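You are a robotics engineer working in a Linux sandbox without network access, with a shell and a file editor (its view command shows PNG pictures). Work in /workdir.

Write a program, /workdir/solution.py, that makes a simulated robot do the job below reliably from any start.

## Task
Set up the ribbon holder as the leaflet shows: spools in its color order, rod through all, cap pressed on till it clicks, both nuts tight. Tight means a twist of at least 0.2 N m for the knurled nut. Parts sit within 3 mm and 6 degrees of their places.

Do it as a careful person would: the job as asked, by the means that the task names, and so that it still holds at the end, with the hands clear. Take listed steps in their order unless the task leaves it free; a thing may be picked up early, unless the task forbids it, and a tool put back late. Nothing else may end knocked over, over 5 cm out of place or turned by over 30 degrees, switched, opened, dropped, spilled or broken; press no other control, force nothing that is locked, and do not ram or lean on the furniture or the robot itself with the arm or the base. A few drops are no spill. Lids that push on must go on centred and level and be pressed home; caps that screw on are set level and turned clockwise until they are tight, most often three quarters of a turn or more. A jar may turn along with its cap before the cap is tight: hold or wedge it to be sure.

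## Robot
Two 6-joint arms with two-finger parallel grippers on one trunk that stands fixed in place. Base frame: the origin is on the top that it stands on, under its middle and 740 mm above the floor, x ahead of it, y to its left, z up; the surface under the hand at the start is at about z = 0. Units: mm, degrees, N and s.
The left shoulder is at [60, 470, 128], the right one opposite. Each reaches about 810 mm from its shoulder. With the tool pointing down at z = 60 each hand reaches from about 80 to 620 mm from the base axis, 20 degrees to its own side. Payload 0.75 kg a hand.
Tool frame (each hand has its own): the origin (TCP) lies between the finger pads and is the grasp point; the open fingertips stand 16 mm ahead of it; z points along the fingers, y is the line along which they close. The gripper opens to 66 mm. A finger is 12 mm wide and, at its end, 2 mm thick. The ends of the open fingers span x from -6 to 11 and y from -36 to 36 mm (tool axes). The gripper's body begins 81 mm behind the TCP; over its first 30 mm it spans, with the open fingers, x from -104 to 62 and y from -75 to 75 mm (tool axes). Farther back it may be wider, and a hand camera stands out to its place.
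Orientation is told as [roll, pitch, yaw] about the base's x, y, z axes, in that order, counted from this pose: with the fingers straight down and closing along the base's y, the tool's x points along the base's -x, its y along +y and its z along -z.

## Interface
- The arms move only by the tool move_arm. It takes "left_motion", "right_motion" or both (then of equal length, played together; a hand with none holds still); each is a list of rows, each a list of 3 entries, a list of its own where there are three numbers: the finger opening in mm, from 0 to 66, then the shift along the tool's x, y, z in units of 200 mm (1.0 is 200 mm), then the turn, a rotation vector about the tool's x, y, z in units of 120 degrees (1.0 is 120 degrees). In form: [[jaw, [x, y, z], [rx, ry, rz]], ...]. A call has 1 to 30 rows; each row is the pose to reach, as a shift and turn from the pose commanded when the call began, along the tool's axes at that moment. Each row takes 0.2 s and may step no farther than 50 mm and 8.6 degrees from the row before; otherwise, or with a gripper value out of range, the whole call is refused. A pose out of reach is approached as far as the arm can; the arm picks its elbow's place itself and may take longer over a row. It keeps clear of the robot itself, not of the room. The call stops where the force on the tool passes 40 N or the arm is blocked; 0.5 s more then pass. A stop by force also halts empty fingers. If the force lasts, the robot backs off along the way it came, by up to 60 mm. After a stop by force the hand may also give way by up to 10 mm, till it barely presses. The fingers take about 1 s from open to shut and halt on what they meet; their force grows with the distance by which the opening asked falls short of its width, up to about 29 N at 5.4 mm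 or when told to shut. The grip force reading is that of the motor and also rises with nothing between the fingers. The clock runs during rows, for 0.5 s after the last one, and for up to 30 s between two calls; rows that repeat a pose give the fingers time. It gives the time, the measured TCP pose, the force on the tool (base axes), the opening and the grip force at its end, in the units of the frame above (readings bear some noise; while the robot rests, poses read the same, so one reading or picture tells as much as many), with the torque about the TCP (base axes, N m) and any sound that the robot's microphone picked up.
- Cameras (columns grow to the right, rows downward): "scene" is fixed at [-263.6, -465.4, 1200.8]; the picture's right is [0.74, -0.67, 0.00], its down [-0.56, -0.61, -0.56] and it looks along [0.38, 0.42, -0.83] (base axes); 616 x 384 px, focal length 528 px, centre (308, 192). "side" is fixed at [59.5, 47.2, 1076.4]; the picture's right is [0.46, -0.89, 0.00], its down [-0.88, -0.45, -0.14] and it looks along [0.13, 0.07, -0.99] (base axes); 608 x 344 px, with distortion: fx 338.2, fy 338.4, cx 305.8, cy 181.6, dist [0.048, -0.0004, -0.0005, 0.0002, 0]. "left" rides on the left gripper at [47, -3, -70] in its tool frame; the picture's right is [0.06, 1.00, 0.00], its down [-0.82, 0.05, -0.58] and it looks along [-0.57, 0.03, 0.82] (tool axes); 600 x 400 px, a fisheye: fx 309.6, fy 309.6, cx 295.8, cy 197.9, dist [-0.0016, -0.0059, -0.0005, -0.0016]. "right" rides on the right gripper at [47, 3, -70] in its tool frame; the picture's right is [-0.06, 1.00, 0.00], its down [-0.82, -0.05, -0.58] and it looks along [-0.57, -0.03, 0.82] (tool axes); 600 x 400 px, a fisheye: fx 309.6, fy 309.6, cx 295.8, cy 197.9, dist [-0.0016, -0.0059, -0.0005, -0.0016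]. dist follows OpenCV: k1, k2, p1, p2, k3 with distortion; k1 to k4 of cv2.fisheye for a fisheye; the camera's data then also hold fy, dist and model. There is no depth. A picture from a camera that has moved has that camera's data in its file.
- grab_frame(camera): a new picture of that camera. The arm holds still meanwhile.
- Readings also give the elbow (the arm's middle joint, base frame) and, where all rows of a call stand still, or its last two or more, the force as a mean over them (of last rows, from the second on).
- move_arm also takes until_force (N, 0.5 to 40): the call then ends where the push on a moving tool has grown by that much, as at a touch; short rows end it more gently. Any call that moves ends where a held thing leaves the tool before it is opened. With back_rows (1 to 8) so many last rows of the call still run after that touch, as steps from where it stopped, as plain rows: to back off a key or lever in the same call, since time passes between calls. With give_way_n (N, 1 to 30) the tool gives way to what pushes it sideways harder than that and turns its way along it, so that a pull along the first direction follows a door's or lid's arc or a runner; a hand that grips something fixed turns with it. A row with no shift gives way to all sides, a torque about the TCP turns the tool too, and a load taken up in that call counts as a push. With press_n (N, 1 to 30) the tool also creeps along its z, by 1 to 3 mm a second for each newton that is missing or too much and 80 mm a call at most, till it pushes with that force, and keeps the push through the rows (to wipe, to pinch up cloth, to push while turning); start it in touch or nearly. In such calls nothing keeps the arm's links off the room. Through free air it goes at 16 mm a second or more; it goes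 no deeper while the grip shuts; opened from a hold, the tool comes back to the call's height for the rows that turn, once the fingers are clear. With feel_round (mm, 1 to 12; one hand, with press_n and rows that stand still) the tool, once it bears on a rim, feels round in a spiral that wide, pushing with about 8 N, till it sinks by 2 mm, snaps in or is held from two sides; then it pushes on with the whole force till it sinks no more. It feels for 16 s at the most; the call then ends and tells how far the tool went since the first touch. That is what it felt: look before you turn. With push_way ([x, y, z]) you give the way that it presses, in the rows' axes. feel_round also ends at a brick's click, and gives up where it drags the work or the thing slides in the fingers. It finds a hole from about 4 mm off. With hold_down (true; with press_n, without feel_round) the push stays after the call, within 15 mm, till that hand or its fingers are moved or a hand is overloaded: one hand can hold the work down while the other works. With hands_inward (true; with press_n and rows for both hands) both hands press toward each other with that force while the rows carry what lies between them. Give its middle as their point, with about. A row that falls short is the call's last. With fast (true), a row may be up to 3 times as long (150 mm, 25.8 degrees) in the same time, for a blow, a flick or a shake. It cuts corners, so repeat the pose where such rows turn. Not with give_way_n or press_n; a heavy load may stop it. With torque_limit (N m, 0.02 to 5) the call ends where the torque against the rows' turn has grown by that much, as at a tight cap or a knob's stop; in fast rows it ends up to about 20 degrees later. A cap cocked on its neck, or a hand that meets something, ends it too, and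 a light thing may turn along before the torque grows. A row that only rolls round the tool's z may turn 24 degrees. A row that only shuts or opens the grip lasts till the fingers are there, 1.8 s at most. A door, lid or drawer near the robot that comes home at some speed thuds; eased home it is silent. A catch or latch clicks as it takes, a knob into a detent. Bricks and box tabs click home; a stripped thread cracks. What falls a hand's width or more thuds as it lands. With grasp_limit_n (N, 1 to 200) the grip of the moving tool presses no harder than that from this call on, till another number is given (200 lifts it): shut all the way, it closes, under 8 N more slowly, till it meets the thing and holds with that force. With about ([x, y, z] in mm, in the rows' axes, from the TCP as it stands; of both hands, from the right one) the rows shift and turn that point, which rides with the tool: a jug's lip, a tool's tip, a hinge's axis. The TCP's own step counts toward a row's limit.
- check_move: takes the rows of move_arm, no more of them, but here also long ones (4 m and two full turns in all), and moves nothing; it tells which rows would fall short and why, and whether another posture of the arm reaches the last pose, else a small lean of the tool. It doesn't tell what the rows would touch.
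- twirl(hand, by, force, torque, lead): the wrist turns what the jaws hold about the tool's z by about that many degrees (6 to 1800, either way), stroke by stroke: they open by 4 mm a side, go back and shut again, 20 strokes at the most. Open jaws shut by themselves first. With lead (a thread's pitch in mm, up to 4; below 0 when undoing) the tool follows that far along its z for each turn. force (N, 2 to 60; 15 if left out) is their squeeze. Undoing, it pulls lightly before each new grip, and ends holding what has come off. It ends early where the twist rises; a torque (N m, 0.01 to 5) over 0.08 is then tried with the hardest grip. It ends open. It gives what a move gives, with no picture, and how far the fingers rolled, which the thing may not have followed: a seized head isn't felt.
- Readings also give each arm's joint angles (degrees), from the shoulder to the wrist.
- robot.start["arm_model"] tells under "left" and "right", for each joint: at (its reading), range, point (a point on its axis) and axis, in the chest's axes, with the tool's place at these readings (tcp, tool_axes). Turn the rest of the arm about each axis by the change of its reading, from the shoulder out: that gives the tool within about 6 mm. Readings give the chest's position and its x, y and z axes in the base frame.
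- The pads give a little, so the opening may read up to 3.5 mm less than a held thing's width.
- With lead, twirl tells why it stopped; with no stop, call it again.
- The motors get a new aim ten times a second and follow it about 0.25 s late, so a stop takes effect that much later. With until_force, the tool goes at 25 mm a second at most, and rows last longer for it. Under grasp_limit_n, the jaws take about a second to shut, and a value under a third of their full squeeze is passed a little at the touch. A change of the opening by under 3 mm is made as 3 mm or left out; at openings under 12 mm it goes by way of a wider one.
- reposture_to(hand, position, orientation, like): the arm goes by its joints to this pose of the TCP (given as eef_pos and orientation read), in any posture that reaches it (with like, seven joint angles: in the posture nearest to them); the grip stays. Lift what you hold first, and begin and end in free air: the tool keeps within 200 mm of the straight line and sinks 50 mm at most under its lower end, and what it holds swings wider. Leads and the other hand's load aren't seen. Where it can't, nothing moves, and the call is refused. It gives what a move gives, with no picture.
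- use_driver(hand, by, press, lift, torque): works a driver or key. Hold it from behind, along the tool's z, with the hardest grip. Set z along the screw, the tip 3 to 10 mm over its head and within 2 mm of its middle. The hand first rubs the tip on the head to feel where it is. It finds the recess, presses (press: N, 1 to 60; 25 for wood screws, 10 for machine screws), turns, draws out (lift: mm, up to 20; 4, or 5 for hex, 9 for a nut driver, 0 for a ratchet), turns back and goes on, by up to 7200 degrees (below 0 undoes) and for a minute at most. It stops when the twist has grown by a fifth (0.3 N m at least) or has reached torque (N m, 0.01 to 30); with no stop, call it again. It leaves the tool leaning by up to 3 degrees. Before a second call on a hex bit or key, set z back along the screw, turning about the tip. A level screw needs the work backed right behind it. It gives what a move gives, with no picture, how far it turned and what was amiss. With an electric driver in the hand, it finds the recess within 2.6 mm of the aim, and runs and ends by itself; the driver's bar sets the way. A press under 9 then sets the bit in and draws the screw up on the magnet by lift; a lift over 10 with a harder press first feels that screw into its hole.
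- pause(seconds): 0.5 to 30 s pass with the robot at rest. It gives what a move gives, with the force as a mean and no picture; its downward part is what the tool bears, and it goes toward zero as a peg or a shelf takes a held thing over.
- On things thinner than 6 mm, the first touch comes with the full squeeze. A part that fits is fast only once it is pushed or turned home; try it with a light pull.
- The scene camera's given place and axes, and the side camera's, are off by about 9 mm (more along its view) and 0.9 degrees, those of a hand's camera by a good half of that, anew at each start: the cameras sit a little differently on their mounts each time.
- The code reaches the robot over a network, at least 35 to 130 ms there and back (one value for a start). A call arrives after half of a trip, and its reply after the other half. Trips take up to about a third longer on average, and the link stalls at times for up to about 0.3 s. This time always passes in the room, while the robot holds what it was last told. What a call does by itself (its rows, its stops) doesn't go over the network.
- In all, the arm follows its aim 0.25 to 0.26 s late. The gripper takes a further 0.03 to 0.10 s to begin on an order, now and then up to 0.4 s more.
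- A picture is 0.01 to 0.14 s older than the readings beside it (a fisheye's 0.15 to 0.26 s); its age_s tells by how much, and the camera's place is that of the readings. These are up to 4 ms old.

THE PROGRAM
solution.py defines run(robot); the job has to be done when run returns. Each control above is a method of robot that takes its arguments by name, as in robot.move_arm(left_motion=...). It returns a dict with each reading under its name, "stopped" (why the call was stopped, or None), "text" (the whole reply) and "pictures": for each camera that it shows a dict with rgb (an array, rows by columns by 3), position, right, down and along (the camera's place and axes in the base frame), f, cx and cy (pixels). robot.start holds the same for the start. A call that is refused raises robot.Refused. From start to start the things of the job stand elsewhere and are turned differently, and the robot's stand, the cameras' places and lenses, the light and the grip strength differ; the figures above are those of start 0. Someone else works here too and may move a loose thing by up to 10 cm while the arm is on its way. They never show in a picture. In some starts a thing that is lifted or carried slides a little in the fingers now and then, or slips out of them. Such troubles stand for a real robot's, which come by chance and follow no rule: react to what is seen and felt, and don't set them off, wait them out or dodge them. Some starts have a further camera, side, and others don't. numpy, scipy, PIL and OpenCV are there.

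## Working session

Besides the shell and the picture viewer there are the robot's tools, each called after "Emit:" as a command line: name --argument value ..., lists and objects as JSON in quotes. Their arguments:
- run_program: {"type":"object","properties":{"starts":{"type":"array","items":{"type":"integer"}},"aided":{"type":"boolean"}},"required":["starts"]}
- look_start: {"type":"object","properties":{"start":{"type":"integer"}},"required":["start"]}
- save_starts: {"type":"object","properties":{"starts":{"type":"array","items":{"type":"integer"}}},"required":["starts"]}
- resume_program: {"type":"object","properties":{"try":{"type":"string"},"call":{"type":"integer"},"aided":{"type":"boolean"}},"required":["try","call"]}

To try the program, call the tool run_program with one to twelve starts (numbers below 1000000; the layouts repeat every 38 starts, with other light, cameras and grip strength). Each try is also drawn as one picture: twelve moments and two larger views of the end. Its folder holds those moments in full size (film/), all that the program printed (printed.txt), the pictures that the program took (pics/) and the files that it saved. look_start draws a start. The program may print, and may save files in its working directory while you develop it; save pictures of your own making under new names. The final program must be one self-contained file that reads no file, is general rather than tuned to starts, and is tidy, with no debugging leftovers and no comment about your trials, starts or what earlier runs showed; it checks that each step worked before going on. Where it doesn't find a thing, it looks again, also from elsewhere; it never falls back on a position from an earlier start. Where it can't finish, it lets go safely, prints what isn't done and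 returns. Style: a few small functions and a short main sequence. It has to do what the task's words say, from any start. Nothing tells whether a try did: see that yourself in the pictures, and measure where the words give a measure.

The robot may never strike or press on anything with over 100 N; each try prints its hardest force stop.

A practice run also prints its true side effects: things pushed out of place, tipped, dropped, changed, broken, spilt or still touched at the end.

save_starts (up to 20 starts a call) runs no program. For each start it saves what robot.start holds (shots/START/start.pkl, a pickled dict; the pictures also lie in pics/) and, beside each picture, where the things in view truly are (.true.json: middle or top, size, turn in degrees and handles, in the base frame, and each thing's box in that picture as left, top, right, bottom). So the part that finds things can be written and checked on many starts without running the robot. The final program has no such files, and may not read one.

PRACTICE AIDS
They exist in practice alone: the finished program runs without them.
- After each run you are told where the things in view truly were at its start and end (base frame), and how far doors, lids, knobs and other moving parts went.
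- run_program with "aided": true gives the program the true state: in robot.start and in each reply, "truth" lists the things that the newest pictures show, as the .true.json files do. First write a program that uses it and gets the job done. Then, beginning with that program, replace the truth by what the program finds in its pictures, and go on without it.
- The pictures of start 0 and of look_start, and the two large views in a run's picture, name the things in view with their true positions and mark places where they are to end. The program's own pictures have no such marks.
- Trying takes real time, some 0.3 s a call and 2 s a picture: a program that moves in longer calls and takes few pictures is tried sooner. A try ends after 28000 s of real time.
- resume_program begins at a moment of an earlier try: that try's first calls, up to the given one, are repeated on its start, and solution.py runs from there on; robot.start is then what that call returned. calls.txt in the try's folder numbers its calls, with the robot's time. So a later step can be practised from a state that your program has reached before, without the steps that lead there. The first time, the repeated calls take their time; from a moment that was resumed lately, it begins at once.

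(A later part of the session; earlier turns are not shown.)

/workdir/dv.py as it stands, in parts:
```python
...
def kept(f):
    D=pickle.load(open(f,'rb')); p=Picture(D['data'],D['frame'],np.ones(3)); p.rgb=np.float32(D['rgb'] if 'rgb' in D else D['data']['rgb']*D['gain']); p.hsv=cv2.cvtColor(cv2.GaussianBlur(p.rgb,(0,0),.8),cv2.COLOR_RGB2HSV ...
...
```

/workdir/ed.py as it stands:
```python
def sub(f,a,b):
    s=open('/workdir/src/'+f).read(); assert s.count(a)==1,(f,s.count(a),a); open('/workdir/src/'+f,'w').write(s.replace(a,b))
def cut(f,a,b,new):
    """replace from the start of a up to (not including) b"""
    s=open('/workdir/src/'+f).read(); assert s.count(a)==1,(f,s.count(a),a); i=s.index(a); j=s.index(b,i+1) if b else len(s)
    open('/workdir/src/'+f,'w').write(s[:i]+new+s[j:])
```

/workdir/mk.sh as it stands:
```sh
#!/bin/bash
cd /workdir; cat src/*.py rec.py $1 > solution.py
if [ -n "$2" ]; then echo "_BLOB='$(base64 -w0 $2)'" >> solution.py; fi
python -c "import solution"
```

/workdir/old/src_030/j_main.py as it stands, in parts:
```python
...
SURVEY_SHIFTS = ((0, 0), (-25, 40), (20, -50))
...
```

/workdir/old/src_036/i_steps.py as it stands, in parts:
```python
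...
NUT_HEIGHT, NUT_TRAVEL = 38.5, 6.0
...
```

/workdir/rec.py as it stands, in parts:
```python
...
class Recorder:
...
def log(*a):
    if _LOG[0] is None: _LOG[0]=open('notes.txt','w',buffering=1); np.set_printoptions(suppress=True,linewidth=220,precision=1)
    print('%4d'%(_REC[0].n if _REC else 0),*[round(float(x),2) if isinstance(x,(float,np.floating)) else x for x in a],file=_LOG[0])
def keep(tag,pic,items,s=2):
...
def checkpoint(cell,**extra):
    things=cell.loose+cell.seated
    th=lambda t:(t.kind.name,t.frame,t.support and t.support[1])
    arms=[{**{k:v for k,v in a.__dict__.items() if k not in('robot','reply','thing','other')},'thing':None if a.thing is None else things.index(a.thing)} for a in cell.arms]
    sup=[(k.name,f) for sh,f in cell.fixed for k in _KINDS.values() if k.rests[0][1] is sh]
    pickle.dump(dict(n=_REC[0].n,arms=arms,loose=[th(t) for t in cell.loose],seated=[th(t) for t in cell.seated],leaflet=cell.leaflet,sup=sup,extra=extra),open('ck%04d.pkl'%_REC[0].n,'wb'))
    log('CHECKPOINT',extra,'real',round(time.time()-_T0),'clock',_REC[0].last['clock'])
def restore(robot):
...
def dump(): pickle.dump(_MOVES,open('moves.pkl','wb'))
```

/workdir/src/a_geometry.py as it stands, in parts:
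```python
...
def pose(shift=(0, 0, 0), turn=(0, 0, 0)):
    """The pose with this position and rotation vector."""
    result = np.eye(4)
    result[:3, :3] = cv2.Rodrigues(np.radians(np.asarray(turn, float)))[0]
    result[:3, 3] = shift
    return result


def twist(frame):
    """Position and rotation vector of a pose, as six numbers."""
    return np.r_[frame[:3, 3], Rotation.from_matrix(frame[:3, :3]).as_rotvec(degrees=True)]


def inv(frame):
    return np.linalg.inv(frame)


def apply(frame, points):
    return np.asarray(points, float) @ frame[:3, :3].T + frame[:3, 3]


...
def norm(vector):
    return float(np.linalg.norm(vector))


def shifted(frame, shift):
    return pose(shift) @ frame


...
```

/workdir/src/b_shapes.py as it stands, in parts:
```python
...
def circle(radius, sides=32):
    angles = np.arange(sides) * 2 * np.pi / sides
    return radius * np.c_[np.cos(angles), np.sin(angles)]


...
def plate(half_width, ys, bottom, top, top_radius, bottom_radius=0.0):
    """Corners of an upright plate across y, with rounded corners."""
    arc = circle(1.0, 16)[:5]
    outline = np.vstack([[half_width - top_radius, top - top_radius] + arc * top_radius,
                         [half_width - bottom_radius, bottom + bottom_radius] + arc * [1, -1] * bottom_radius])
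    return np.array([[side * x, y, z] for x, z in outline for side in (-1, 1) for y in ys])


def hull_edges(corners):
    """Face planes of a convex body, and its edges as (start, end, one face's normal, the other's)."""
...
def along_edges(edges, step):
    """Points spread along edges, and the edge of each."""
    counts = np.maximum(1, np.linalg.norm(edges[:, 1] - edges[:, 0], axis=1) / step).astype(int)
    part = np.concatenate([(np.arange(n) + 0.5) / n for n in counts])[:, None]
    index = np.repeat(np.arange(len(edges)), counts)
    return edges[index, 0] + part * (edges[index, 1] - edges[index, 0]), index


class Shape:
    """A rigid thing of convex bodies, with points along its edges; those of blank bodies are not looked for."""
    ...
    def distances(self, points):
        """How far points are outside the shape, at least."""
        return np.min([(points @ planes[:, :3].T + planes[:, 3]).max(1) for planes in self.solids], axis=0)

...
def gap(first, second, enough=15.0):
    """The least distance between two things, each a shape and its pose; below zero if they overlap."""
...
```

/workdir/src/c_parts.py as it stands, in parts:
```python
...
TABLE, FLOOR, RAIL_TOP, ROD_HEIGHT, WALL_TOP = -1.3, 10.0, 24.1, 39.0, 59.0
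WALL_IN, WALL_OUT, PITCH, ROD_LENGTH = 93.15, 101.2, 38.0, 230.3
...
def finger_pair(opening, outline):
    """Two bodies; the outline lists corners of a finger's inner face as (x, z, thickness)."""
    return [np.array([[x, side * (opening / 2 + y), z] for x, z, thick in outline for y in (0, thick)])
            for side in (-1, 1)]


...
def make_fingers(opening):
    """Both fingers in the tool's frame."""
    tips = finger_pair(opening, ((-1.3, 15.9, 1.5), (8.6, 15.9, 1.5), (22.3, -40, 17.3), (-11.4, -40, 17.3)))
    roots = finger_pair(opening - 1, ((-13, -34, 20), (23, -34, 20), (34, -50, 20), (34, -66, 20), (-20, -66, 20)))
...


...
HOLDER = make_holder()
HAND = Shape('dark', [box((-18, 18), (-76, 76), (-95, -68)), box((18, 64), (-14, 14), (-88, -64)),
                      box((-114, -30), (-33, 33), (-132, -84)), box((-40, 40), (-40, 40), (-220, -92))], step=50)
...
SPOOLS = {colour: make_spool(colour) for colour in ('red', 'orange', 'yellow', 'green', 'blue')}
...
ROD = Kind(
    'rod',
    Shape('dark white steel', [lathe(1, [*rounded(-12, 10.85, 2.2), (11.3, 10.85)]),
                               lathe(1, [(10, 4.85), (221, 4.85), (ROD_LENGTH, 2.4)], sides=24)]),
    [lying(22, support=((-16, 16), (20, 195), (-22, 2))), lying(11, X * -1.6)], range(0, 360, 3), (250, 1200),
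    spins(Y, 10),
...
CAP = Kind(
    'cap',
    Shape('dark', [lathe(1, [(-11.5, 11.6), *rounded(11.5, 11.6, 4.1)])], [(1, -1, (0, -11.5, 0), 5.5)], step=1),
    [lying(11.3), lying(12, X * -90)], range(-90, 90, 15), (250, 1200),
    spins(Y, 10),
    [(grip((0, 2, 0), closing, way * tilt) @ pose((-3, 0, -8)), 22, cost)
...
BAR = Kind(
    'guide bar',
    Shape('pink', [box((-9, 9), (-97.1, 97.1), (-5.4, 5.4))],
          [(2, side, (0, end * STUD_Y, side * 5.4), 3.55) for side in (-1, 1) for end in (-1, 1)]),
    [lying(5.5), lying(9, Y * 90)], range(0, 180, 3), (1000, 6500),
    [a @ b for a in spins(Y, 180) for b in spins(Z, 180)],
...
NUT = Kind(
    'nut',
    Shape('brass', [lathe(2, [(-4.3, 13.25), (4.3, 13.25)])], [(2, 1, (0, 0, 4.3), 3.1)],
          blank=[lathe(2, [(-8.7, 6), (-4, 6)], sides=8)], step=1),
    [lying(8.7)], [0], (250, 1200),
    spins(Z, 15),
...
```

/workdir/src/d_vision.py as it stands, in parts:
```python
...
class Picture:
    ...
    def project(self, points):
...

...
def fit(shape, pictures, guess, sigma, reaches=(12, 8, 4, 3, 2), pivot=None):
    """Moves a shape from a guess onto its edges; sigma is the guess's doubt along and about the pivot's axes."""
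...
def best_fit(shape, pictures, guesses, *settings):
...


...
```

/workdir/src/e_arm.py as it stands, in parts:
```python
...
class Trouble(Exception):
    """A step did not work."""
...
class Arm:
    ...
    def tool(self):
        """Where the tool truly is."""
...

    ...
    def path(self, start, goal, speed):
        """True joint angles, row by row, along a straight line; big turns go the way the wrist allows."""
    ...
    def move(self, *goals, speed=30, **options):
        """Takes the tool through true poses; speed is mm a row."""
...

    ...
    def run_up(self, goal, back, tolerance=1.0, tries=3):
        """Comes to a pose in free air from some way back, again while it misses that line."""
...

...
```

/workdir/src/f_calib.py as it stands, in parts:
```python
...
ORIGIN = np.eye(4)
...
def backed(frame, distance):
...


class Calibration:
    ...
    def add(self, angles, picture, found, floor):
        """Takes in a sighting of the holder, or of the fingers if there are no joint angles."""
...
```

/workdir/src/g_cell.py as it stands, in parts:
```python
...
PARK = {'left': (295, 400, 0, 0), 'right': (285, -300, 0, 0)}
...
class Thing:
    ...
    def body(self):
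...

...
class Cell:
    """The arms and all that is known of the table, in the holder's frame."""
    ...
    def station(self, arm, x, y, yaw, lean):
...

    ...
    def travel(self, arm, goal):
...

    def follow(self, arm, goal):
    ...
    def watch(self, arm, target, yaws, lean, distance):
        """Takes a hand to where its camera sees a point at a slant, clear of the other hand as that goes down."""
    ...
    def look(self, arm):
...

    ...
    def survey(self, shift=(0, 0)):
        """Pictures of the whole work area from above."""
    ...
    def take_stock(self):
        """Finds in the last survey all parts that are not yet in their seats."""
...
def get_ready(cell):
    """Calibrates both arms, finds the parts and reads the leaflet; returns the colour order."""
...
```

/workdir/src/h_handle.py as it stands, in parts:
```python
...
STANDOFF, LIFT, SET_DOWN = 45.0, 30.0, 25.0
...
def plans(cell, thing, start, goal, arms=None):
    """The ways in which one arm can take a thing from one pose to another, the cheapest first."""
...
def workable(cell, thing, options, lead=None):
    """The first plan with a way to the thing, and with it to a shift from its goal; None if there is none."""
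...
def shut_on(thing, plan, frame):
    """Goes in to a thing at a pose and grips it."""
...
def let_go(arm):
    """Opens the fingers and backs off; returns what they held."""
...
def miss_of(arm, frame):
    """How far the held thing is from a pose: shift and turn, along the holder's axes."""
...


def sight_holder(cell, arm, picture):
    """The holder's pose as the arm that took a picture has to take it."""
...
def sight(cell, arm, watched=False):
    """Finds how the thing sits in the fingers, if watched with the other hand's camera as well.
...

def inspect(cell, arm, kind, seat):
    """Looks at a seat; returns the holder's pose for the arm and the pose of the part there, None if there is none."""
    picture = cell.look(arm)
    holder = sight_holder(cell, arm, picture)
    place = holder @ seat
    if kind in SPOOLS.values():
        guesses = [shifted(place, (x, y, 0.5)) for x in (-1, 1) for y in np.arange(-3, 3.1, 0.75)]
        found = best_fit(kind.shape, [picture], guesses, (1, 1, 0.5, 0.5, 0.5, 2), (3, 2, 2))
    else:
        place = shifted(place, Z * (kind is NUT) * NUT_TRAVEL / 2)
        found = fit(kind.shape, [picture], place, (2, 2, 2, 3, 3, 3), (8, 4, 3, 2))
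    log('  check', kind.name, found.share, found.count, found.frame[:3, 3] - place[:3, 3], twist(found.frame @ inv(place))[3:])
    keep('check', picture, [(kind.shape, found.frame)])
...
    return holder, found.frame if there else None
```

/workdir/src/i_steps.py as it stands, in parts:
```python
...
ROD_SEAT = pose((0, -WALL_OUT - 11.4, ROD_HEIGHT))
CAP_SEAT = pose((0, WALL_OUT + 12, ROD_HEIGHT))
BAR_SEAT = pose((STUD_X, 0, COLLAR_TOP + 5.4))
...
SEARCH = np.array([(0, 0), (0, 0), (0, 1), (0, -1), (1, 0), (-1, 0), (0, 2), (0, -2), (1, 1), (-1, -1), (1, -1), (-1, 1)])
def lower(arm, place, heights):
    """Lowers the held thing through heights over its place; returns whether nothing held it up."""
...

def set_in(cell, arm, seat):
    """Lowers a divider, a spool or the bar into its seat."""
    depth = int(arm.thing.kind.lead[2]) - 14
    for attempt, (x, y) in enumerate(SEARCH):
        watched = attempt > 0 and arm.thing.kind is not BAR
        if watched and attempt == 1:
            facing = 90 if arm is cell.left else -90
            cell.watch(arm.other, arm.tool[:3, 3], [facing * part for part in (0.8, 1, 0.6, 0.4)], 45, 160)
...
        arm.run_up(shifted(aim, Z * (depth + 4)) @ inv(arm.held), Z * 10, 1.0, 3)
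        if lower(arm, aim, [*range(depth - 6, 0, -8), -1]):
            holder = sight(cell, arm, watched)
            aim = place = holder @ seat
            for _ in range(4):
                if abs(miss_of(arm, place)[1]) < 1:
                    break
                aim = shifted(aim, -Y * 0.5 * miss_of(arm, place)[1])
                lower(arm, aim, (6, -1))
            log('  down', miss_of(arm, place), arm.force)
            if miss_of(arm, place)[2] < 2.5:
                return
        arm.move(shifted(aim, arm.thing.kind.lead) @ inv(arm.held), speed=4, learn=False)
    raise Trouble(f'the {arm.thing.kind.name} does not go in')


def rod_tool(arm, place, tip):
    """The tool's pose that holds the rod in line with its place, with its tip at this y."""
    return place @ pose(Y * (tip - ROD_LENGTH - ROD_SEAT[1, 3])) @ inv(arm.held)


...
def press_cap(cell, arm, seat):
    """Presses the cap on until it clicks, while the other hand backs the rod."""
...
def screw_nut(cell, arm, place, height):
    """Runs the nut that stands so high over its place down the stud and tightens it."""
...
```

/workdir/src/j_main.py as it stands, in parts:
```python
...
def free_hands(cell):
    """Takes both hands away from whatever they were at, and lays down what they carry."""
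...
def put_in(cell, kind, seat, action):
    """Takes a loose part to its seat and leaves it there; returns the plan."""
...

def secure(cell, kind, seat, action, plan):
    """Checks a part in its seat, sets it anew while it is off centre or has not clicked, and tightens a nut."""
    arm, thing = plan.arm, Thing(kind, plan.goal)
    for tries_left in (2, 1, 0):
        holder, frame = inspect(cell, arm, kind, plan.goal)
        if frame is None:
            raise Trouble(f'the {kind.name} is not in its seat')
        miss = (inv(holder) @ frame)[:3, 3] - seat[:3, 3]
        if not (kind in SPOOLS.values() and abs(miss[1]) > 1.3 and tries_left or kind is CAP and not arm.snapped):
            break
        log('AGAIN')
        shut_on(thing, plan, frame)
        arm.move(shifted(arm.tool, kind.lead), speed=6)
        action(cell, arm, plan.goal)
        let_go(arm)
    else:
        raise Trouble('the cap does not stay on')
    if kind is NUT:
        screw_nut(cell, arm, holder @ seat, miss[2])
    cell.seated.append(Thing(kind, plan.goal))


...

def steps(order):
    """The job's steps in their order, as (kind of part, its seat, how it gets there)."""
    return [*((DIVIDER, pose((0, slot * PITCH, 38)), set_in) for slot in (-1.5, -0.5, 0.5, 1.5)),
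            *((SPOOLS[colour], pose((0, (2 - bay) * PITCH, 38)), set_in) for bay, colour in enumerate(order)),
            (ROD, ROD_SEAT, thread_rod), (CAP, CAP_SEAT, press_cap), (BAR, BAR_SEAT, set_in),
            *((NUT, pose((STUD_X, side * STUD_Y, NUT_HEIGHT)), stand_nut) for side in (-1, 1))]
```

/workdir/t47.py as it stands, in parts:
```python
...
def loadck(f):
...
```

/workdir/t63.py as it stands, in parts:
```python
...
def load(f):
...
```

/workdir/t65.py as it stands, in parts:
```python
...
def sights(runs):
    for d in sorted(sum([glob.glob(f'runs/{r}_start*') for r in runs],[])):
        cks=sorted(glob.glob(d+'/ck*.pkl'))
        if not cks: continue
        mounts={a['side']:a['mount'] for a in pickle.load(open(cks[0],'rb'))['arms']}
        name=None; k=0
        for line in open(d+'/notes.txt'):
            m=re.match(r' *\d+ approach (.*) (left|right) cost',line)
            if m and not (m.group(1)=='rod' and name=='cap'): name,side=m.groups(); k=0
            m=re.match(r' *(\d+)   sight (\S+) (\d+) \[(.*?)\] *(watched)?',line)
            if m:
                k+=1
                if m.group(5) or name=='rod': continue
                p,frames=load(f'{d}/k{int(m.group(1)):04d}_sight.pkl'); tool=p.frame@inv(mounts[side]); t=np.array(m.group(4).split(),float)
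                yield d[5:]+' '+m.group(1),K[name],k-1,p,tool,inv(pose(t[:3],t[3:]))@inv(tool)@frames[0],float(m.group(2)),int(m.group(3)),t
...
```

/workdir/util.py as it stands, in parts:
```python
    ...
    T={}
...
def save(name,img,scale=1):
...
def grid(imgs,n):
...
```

View /workdir/v/a.png

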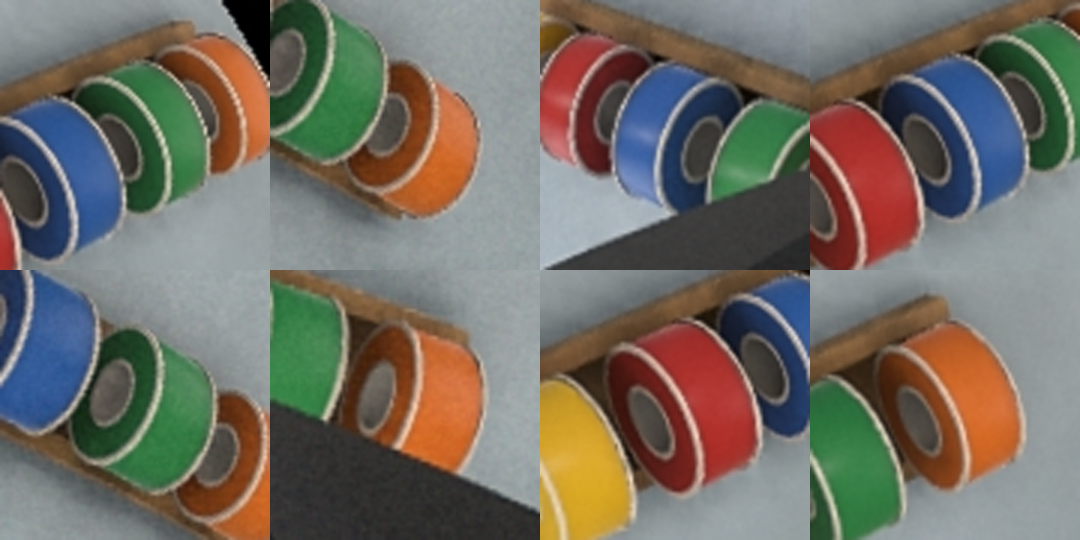

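```bash
cd /workdir && python - <<'E'
from ed import *
cut('i_steps.py','def set_in','def rod_tool','''def centre(arm, place):
    """Sets the held thing down again and again until it is at its place along the rod."""
    aim = place
    for _ in range(4):
        if abs(miss_of(arm, place)[1]) > 1:
            aim = shifted(aim, -Y * 0.5 * miss_of(arm, place)[1])
            lower(arm, aim, (5, -1))
    log('  down', miss_of(arm, place), arm.force)


def set_in(cell, arm, seat):
    """Lowers a divider, a spool or the bar into its seat."""
    kind = arm.thing.kind
    depth = int(kind.lead[2]) - 14
    for attempt, (x, y) in enumerate(SEARCH):
        watched = attempt > 0 and kind is not BAR
        if watched and attempt == 1:
            facing = 90 if arm is cell.left else -90
            cell.watch(arm.other, arm.tool[:3, 3], [facing * part for part in (0.8, 1, 0.6, 0.4)], 45, 160)
        aim = shifted(sight(cell, arm, watched) @ seat, (x, y, 0))
        arm.run_up(shifted(aim, Z * (depth + 4)) @ inv(arm.held), Z * 10, 1.0, 3)
        if lower(arm, aim, [*range(depth - 6, 0, -8), -1]):
            place = sight(cell, arm, watched) @ seat
            centre(arm, place)
            if miss_of(arm, place)[2] < 2.5:
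                return
        arm.move(shifted(aim, kind.lead) @ inv(arm.held), speed=4, learn=False)
    raise Trouble(f'the {kind.name} does not go in')


''')
cut('h_handle.py','def inspect',None,'''def inspect(cell, plan, thing):
    """Looks at a thing's seat; returns the holder's pose for the arm and the thing's, None if it is not there."""
    picture, kind = cell.look(plan.arm), thing.kind
    holder = sight_holder(cell, plan.arm, picture)
    picture.hiding = [body for body in picture.hiding if body[1] is not thing.frame]
    place = shifted(holder @ plan.goal, Z * (kind is NUT) * NUT_TRAVEL / 2)
    if kind in SPOOLS.values():
        guesses = [shifted(place, (x, y, 0.5)) for x in (-1, 1) for y in np.arange(-3, 3.1, 0.75)]
        found = best_fit(kind.shape, [picture], guesses, (1, 1, 0.5, 0.5, 0.5, 2), (3, 2, 2))
    else:
        found = fit(kind.shape, [picture], place, (2, 2, 2, 3, 3, 3), (8, 4, 3, 2))
    log('  check', kind.name, found.share, found.count, found.frame[:3, 3] - place[:3, 3], twist(found.frame @ inv(place))[3:])
    keep('check', picture, [(kind.shape, found.frame)])
    there = found.share > 0.35 and found.count > 20 and norm(found.frame[:3, 3] - place[:3, 3]) < 5
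    return holder, found.frame if there else None
''')
cut('j_main.py','def secure','def steps','''def secure(cell, thing, plan, play=1.3):
    """Checks a part in its seat: centres a spool, presses a cap that has not clicked, and tightens a nut."""
    arm, kind = plan.arm, thing.kind
    for tries_left in (2, 1, 0):
        holder, frame = inspect(cell, plan, thing)
        if frame is None:
            raise Trouble(f'the {kind.name} is not in its seat')
        place = holder @ plan.goal
        if kind is CAP and not arm.snapped:
            log('AGAIN')
            shut_on(thing, plan, frame)
            arm.move(shifted(arm.tool, CAP.lead), speed=6)
            press_cap(cell, arm, plan.goal)
        elif kind in SPOOLS.values() and abs(frame[1, 3] - place[1, 3]) > play and tries_left:
            log('AGAIN')
            shut_on(thing, plan, frame)
            lower(arm, place, (5, -1))
            centre(arm, place)
        else:
            return screw_nut(cell, arm, place, frame[2, 3] - place[2, 3]) if kind is NUT else None
        let_go(arm)
    raise Trouble('the cap does not stay on')


def visit(cell, thing, seat):
    """Brings an open hand before a thing's seat; returns its plan, None if no hand gets there."""
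    plan = workable(cell, thing, plans(cell, thing, seat, seat))
    if plan:
        cell.travel(plan.arm, backed(plan.goal @ plan.hold, STANDOFF))
    return plan


def recover(cell, thing, seat, shift):
    """Frees the hands and looks at a seat; returns a plan for the part if it is there, else looks over the table."""
    free_hands(cell)
    plan = visit(cell, thing, seat)
    if plan and inspect(cell, plan, thing)[1] is not None:
        return plan
    cell.survey(shift)
    cell.take_stock()
    return None


def install(cell, kind, seat, action):
    """Gets a part into its seat, starting anew after a mishap."""
    thing = Thing(kind, seat)
    for shift in (None, *SURVEY_SHIFTS * 2):
        try:
            secure(cell, thing, shift and recover(cell, thing, seat, shift) or put_in(cell, kind, seat, action))
            return cell.seated.append(Thing(kind, seat))
        except Trouble as trouble:
            log('TROUBLE', trouble)
            problem = trouble
    raise problem


def check_spools(cell):
    """Centres any spool that the rod has pushed aside."""
    for thing in cell.seated:
        try:
            plan = thing.kind in SPOOLS.values() and visit(cell, thing, thing.frame)
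            if plan:
                secure(cell, thing, plan, 1.8)
        except Trouble as trouble:
            log('TROUBLE', trouble)
            free_hands(cell)


''')
E
cat > exp6.py <<'E'
_MOVES=[]; _LAST=None
def run(robot):
    robot=Recorder(robot)
    try:
        if _BLOB: cell,extra=restore(robot); order=extra['order']; first=extra['step']
        else:
            cell=Cell(robot); order=get_ready(cell); first=0; checkpoint(cell,order=order,step=0)
        for i,step in list(enumerate(steps(order)))[first:_LAST]:
            install(cell,*step); checkpoint(cell,order=order,step=i+1)
        if _LAST is None: check_spools(cell)
        for arm in cell.arms: cell.follow(arm,cell.station(arm,*PARK[arm.side]))
        print('DONE')
    except Exception as e: log(traceback.format_exc()); print('FAILED',repr(e))
E
./mk.sh exp6.py runs/036_start21/ck0570.pkl
```

```text
(no output)
```

Emit:
resume_program --try "036_start21" --call 570 --aided true

```text
start 21: the program ran to its end; ended at 1492 s after 386 calls; force stops 0; side effects: none; picture: runs/038_start21/film.png
truly, at the start (base frame, mm): spool divider middle [218.0, 387.0, 27.0], turned -73.0 degrees; spool divider middle [227.0, 354.0, 27.0], turned -73.0 degrees; spool divider middle [237.0, 322.0, 27.0], turned -73.0 degrees; spool divider middle [247.0, 289.0, 27.0], turned -73.0 degrees; small ribbon spool middle [130.0, -144.0, 33.0], turned 163.0 degrees; small ribbon spool middle [179.0, 13.0, 33.0], turned 163.0 degrees; small ribbon spool middle [113.0, -197.0, 33.0], turned 163.0 degrees; small ribbon spool middle [162.0, -39.0, 33.0], turned 163.0 degrees; small ribbon spool middle [146.0, -92.0, 33.0], turned 163.0 degrees; spool rod middle [425.0, -201.0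, 22.0], turned 173.0 degrees; guide bar middle [291.0, -187.0, 6.0], turned -67.0 degrees; rod cap middle [417.0, 294.0, 11.0], turned -170.0 degrees; knurled nut middle [138.0, 254.0, 7.0], turned 179.0 degrees; knurled nut middle [293.0, -18.0, 7.0], turned -109.0 degrees; globe collar middle [418.0, -495.0, 8.0], turned -90.0 degrees; globe middle [268.0, -490.0, 45.0], turned -90.0 degrees
truly, at the end (base frame, mm): spool divider middle [348.0, 167.0, 34.0], turned -90.0 degrees; spool divider middle [347.0, 129.0, 34.0], turned -90.0 degrees; spool divider middle [348.0, 91.0, 34.0], turned -90.0 degrees; spool divider middle [348.0, 53.0, 34.0], turned -90.0 degrees; small ribbon spool middle [350.0, 186.0, 40.0], turned 0.0 degrees; small ribbon spool middle [350.0, 148.0, 40.0], turned 180.0 degrees; small ribbon spool middle [349.0, 110.0, 40.0], turned 0.0 degrees; small ribbon spool middle [349.0, 73.0, 40.0], turned 180.0 degrees; small ribbon spool middle [349.0, 34.0, 40.0], turned 180.0 degrees; spool rod middle [347.0, 106.0, 39.0], turned -180.0 degrees; guide bar middle [271.0, 109.0, 25.0], turned 90.0 degrees; rod cap middle [347.0, 224.0, 39.0], turned 1.0 degrees; knurled nut middle [270.0, 192.0, 37.0], turned 137.0 degrees; knurled nut middle [270.0, 28.0, 37.0], turned -100.0 degrees; divider block middle [232.0, 340.0, 8.0], turned -73.0 degrees; globe middle [268.0, -490.0, 45.0], turned -90.0 degrees
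DONE
```

```bash
cd /workdir; cat runs/038_start21/notes.txt | grep -vE "holder|  turn |TRUTH|aside" | sed 's/  */ /g' | cut -c1-150 | head -90; grep TRUTH runs/038_start21/notes.txt | tail -1
```

```text
 571 approach nut right cost 12 [ -56.3 -125.4 18.8 139.5 -113.7 0. ]
 576 seen 0.55 [ 0.1 -0.7 0. ] [ 0. -0. 1.8]
 577 run up 1 [ 0.1 0.1 -0.1]
 578 short [-1.2 4.2 13.6 -1. 0.5 -1. ] [-0.3 -6.4 17.3]
 578 TROUBLE the fingers do not get round the nut
 587 check nut 0.0 0 [ 0. -0. 0.] [ 0. -0. -0.]
 647 find nut [(0.69, [-56, -128, 7, 2]), (0.37, [-210, 145, 7, 0])]
 648 approach nut right cost 22 [ -55.7 -125.5 18.3 -129.4 125.1 -0. ]
 652 seen 0.56 [-0.1 -0.7 0.5] [0. 0. 3.7]
 654 run up 2 [ 0.3 -0.2 -0.3]
 656 closed 25.5 [-1.1 1.3 2.6 -0.1 -0.1 -0.7] [0.8 1. 0.7] 32.8
 661 sight 0.7 57 [ 0.3 -0.4 -0.2 -0. -0.2 -0.1] 
 665 run up 4 [ 0.5 0. -0.9]
 666 going -1.5 [-0.7 0.1 0.3 -0.1 0. 0.1] [ 0.9 2. 10.3]
 671 check nut 0.74 80 [-0.5 0.6 1.6] [-2.9 -0.5 0.2]
 678 run up 4 [-0.4 0.9 -1.5]
 680 nut 0.54 61 [-1.3 -0.2 6.3]
 686 run up 1 [ 0.3 -0.2 -1.6]
 688 nut 0.5 56 [-1.4 -0.4 4.9]
 695 run up 2 [-0.5 -0.5 -4.6]
 697 nut 0.55 62 [-1.4 -0.1 4.5]
 703 run up 1 [ 0.6 -0.2 -3.6]
 705 nut 0.52 58 [-1.2 -0.2 3.2]
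 711 run up 1 [-0.2 -0.6 -4.1]
 713 nut 0.53 59 [-1.2 -0.2 2.9]
 722 run up 4 [ 0.9 -1.4 -4.5]
 724 nut 0.52 57 [-1.3 -0.2 1.9]
 733 run up 4 [-0. -0. -3.5]
 735 nut 0.46 51 [-1.3 -0.1 1. ]
 767 twists [np.float64(0.38)]
 772 CHECKPOINT {'order': ['red', 'orange', 'yellow', 'green', 'blue'], 'step': 13} real 844 clock 1230.2
 775 approach nut left cost 3 [-209.4 142.5 18.3 -110.1 -142.4 -0. ]
 779 seen 0.55 [0.2 0. 0.7] [-0. -0. 4.]
 780 run up 1 [-0.6 -1.2 -0.2]
 782 closed 25.5 [-0. -0.5 0.4 -0.1 -0.1 -0. ] [0. 0.1 0.4] 33.1
 787 sight 0.67 53 [-1.4 0. 1.3 0. 1.4 -0.2] 
 790 run up 3 [-0.1 0. -0.6]
 791 going -1.5 [-0.4 -0.8 -2. -0.1 0.1 -0.1] [-0.7 -0.1 12.7]
 796 check nut 0.82 80 [-0.6 -0.3 1.8] [-1.4 0.5 0.3]
 800 run up 1 [-0.1 -0.3 0.1]
 802 nut 0.7 76 [-0.7 -0.5 5.8]
 808 run up 1 [-0.3 0.2 -0.7]
 810 nut 0.74 81 [-1.1 0.5 4.1]
 817 run up 2 [ 0.1 -0.3 -0.3]
 819 nut 0.69 75 [-0.9 -0.4 4.1]
 825 run up 1 [ 0.1 -0.1 0.7]
 827 nut 0.69 74 [-0.8 -0.3 3. ]
 834 run up 2 [ 0.3 -0. -1. ]
 836 nut 0.72 78 [-0.8 -0.5 2.2]
 842 run up 1 [0.2 0.1 0.4]
 844 nut 0.71 77 [-0.7 -0.4 1.1]
 881 twists [np.float64(0.08)]
 884 run up 1 [ 0.7 -0.3 -0.9]
 886 nut 0.7 76 [-0.7 -0.3 0.5]
 922 twists [np.float64(0.08), np.float64(0.38)]
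 927 CHECKPOINT {'order': ['red', 'orange', 'yellow', 'green', 'blue'], 'step': 14} real 1040 clock 1447.9
 932 check red spool 0.69 135 [1.7 0.1 0.7] [ 0.1 -0. 0. ]
 937 check orange spool 0.58 121 [1.7 0.2 0.6] [ 0. 0. -0.]
 942 check yellow spool 0.67 143 [ 0.7 -0.3 1. ] [ 0.1 -0. -0.2]
 947 check green spool 0.59 116 [1.4 0.4 0.4] [-0.1 -0. 0.2]
 952 check blue spool 0.63 138 [ 0.8 -0.7 0.8] [-0.1 0. -0.1]
 952   TRUTH [[350.0, 186.0, 40.0], [350.0, 148.0, 40.0], [349.0, 110.0, 40.0], [349.0, 73.0, 40.0], [349.0, 34.0, 40.0]]
```

```bash
cd /workdir && grep -h -B4 "  short" runs/03*/notes.txt | grep -E "approach|seen|short" | sed 's/  */ /g' | cut -c1-120; cat > t73.py <<'E'
from t47 import *
cases=[((-55.8,-127.9,18.8),(139.5,-113.7,0),(0.1,-0.5,0),(-0.7,2.8,6.9,-0.6,0.2,-1.1)),
((-56.3,-125.4,18.8),(139.5,-113.7,0),(0.1,-0.7,0),(-1.2,4.2,13.6,-1,.5,-1)),
((57.5,137.3,18),(86.5,157.8,0),(0,0,0),(-1.4,-3.5,6,.2,.3,-.3)),
((-55.7,-125.5,18.3),(-129.4,125.1,0),(-.1,-.7,.5),(-1.1,1.3,2.6,-.1,-.1,-.7))]
W=Shape('x',[plate(42.1,(s*WALL_IN,s*WALL_OUT),9,WALL_TOP,8.4) for s in (-1,1)])
pts=np.vstack([W.corners,along_edges(np.vstack([hull_edges(plate(42.1,(s*WALL_IN,s*WALL_OUT),9,WALL_TOP,8.4))[1] for s in (-1,1)]),.5)[0]])
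for p,r,d,s in cases:
    T=shifted(pose(p,r),d)@inv(pose(s[:3],s[3:]))
    L=apply(inv(T),pts); D=make_fingers(38).distances(L); i=np.argsort(D)[:1]
    print(T[:3,3].round(1),'wall',D[i].round(1),L[i].round(1),'rod',round(gap((make_fingers(38),T),(ROD.shape,ROD_SEAT),40),1),'cap',round(gap((make_fingers(38),T),(CAP.shape,CAP_SEAT),40),1),'bar',round(gap((make_fingers(38),T),(BAR.shape,BAR_SEAT),40),1),'hand',round(gap((HAND,T),(HOLDER,ORIGIN),60),1))
E
python t73.py; python - <<'E'
import sys; sys.path.insert(0,'/workdir')
from util import *
a=np.array(Image.open('/workdir/start0/pics/000_scene.png').convert('RGB'))
import glob
fs=sorted(glob.glob('/workdir/runs/038_start21/film/*.png')); print(fs, Image.open(fs[0]).size)
E
```

```text
 824 approach nut left cost 8 [ 57.5 137.3 18. 86.5 157.8 0. ]
 828 seen 0.65 [ 0.2 1.3 -0.2] [-0. -0. 0.5]
 830 short [-1.4 -3.5 6. 0.2 0.3 -0.3] [-1.4 6.1 13. ]
 571 approach nut right cost 7 [ -55.8 -127.9 18.8 139.5 -113.7 0. ]
 576 seen 0.56 [ 0.1 -0.5 -0. ] [ 0. -0. -0.5]
 578 short [-0.7 2.8 6.9 -0.6 0.2 -1.1] [ 1.3 -2.4 12.3]
 571 approach nut right cost 12 [ -56.3 -125.4 18.8 139.5 -113.7 0. ]
 576 seen 0.55 [ 0.1 -0.7 0. ] [ 0. -0. 1.8]
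 578 short [-1.2 4.2 13.6 -1. 0.5 -1. ] [-0.3 -6.4 17.3]
[ -52.9 -128.6   25.7] wall [6.7] [[-19.6 -45.2 -32.8]] rod 11.2 cap 40 bar 25.8 hand 35.0
[ -52.1 -126.7   32.5] wall [8.2] [[-19.6 -35.3 -25.8]] rod 13.8 cap 40 bar 25.3 hand 38.2
[ 59.7 140.4  24. ] wall [5.5] [[-18.8 -43.8 -35.1]] rod 22.0 cap 13.6 bar 40 hand 32.5
[ -54.5 -127.3   21.4] wall [10.9] [[-25.  -49.3 -37.5]] rod 8.8 cap 40 bar 21.5 hand 30.4
['/workdir/runs/038_start21/film/00_0s.png', '/workdir/runs/038_start21/film/01_55s.png', '/workdir/runs/038_start21/film/02_90s.png', '/workdir/runs/038_start21/film/03_148s.png', '/workdir/runs/038_start21/film/04_229s.png', '/workdir/runs/038_start21/film/05_365s.png', '/workdir/runs/038_start21/film/06_510s.png', '/workdir/runs/038_start21/film/07_740s.png', '/workdir/runs/038_start21/film/08_864s.png', '/workdir/runs/038_start21/film/09_1065s.png', '/workdir/runs/038_start21/film/10_1248s.png', '/workdir/runs/038_start21/film/11_1492s.png'] (640, 400)
```

```bash
cd /workdir && cat > t74.py <<'E'
from t47 import *
ims=[]
for f,op in (('036_start14/k0665',17),):
    a,_=kept(f'runs/{f}_sight.pkl'); b,_=kept(f'runs/{f}_sightb.pkl')
    cell=loadck('runs/036_start14/ck0639.pkl'); tool=a.frame@inv(cell.left.mount)
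    im=cv2.resize(np.clip((b.rgb*.75)**.6*255,0,255).astype(np.uint8),None,fx=2,fy=2,interpolation=cv2.INTER_CUBIC)
    for sh in (make_fingers(op),HAND):
        for q in b.project(apply(tool,sh.skin)): cv2.circle(im,tuple(np.round((q+.5)*2).astype(int)),1,(255,0,0),-1)
    ims.append(im)
    print(twist(inv(tool)@b.frame))
save('v/a.png',grid(ims,1))
E
python t74.py; ls runs/0[23]*/k*sightb.jpg | wc -l
```

```text
[-184.09  -64.68 -129.11  -67.62   49.83  -55.36]
105
```

View /workdir/v/a.png

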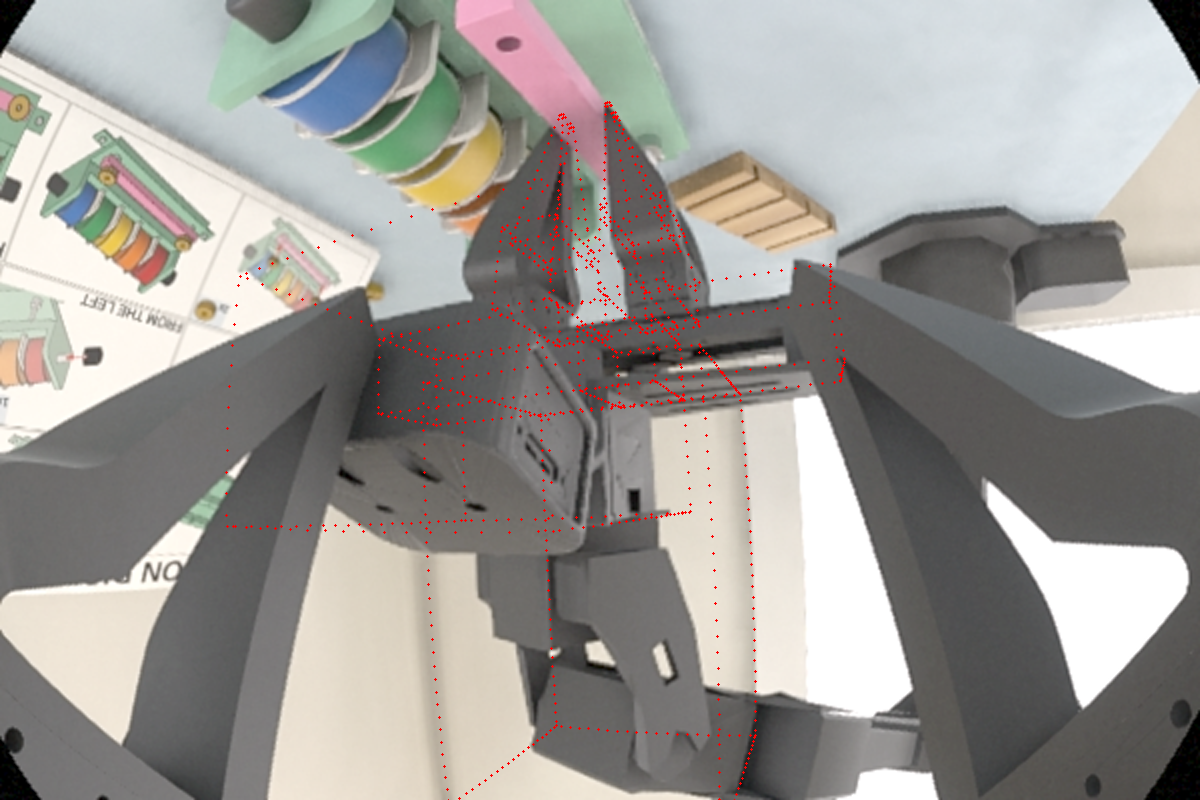

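```bash
cd /workdir && cat > t75.py <<'E'
from t47 import *
import re,os
V=[]
for f in sorted(glob.glob('runs/0[23]*/k*sightb.pkl')):
    d=os.path.dirname(f); n=int(f.split('/k')[1][:4]); cks=sorted(glob.glob(d+'/ck*.pkl'))
    if not cks: continue
    name=None
    for l in open(d+'/notes.txt'):
        m=re.match(r' *(\d+) approach (.*) (left|right) cost',l)
        if m and int(m.group(1))<n: name,side=m.group(2),m.group(3)
        m=re.match(r' *(\d+)   closed (\S+)',l)
        if m and int(m.group(1))<n: op=float(m.group(2))
    if name is None: continue
    mounts={a['side']:a['mount'] for a in pickle.load(open(cks[0],'rb'))['arms']}
    A=pickle.load(open(f.replace('sightb','sight'),'rb')); B=pickle.load(open(f,'rb'))
    tool=A['frame']@inv(mounts[side]); c=(inv(tool)@B['frame'])[:3,3]
    V.append((f,name,op,tool,c))
seen=set()
for f,name,op,tool,c in V:
    k=(name,*(c/50).round())
    if k not in seen: seen.add(k); print(f,name,op,c.round())
pickle.dump(V,open('v/views.pkl','wb'))
E
python t75.py
```

```text
runs/032_start0/k0189_sightb.pkl divider 1.9 [  61. -183. -121.]
runs/032_start0/k0196_sightb.pkl divider 1.9 [  90. -181. -140.]
runs/032_start0/k0235_sightb.pkl divider 3.0 [  55. -191. -144.]
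runs/032_start0/k0456_sightb.pkl rod 20.4 [-231.  123.   27.]
runs/032_start0/k0461_sightb.pkl rod 20.4 [-224.  130.   15.]
runs/035_start1/k0468_sightb.pkl rod 20.4 [-234.  130.   20.]
runs/035_start10/k0491_sightb.pkl rod 20.4 [-235.  122.   25.]
runs/035_start19/k0467_sightb.pkl blue spool 54.7 [ 190.  -63. -131.]
runs/035_start19/k0497_sightb.pkl blue spool 54.7 [ 190.  -62. -191.]
runs/035_start5/k0506_sightb.pkl blue spool 54.8 [ 174.  -65. -132.]
runs/035_start5/k0549_sightb.pkl rod 20.6 [-218.  123.   15.]
runs/035_start7/k0185_sightb.pkl divider 1.9 [  62. -175. -120.]
runs/036_start14/k0215_sightb.pkl divider 2.4 [  61. -171. -168.]
runs/036_start14/k0562_sightb.pkl rod 20.5 [-229.  130.   26.]
runs/036_start14/k0665_sightb.pkl guide bar 16.7 [-184.  -65. -129.]
```

```bash
cd /workdir && cat > t76.py <<'E'
from t47 import *
V={v[0][5:-11]:v for v in pickle.load(open('v/views.pkl','rb'))}
def bulk(opening):
    return Shape('dark',finger_pair(opening,OUT))
OUT=eval(sys.argv[1])
ims=[]
for k in ('032_start0/k0189','036_start14/k0215','035_start19/k0467','035_start5/k0506','036_start14/k0665','035_start1/k0468'):
    f,name,op,tool,c=V[k]; b,_=kept(f); s=5 if name!='rod' else 5
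    im=cv2.resize(np.clip((np.maximum(b.rgb,0)*.75)**.6*255,0,255).astype(np.uint8),None,fx=s,fy=s,interpolation=cv2.INTER_CUBIC)
    for sh,col in ((make_fingers(op),(255,0,0)),(bulk(op),(0,255,0))):
        for q in b.project(apply(tool,sh.skin)): cv2.circle(im,tuple(np.round((q+.5)*s).astype(int)),1,col,-1)
    c=b.project(apply(tool,Z*-25)); w=65 if 'spool' in name else 50
    im=np.pad(im,((400,400),(400,400),(0,0)))
    x0=int(c[0]-w)*s+400; y0=int(c[1]-w)*s+400
    ims.append(cv2.resize(im[y0:y0+2*w*s,x0:x0+2*w*s],(500,500),interpolation=cv2.INTER_AREA))
save('v/a.png',grid(ims,3))
E
python t76.py "((-1.3,15.9,1.5),(8.6,15.9,1.5),(23,-35,22),(-20,-35,22),(-20,-66,22),(34,-66,22))"
```

```text
(no output)
```

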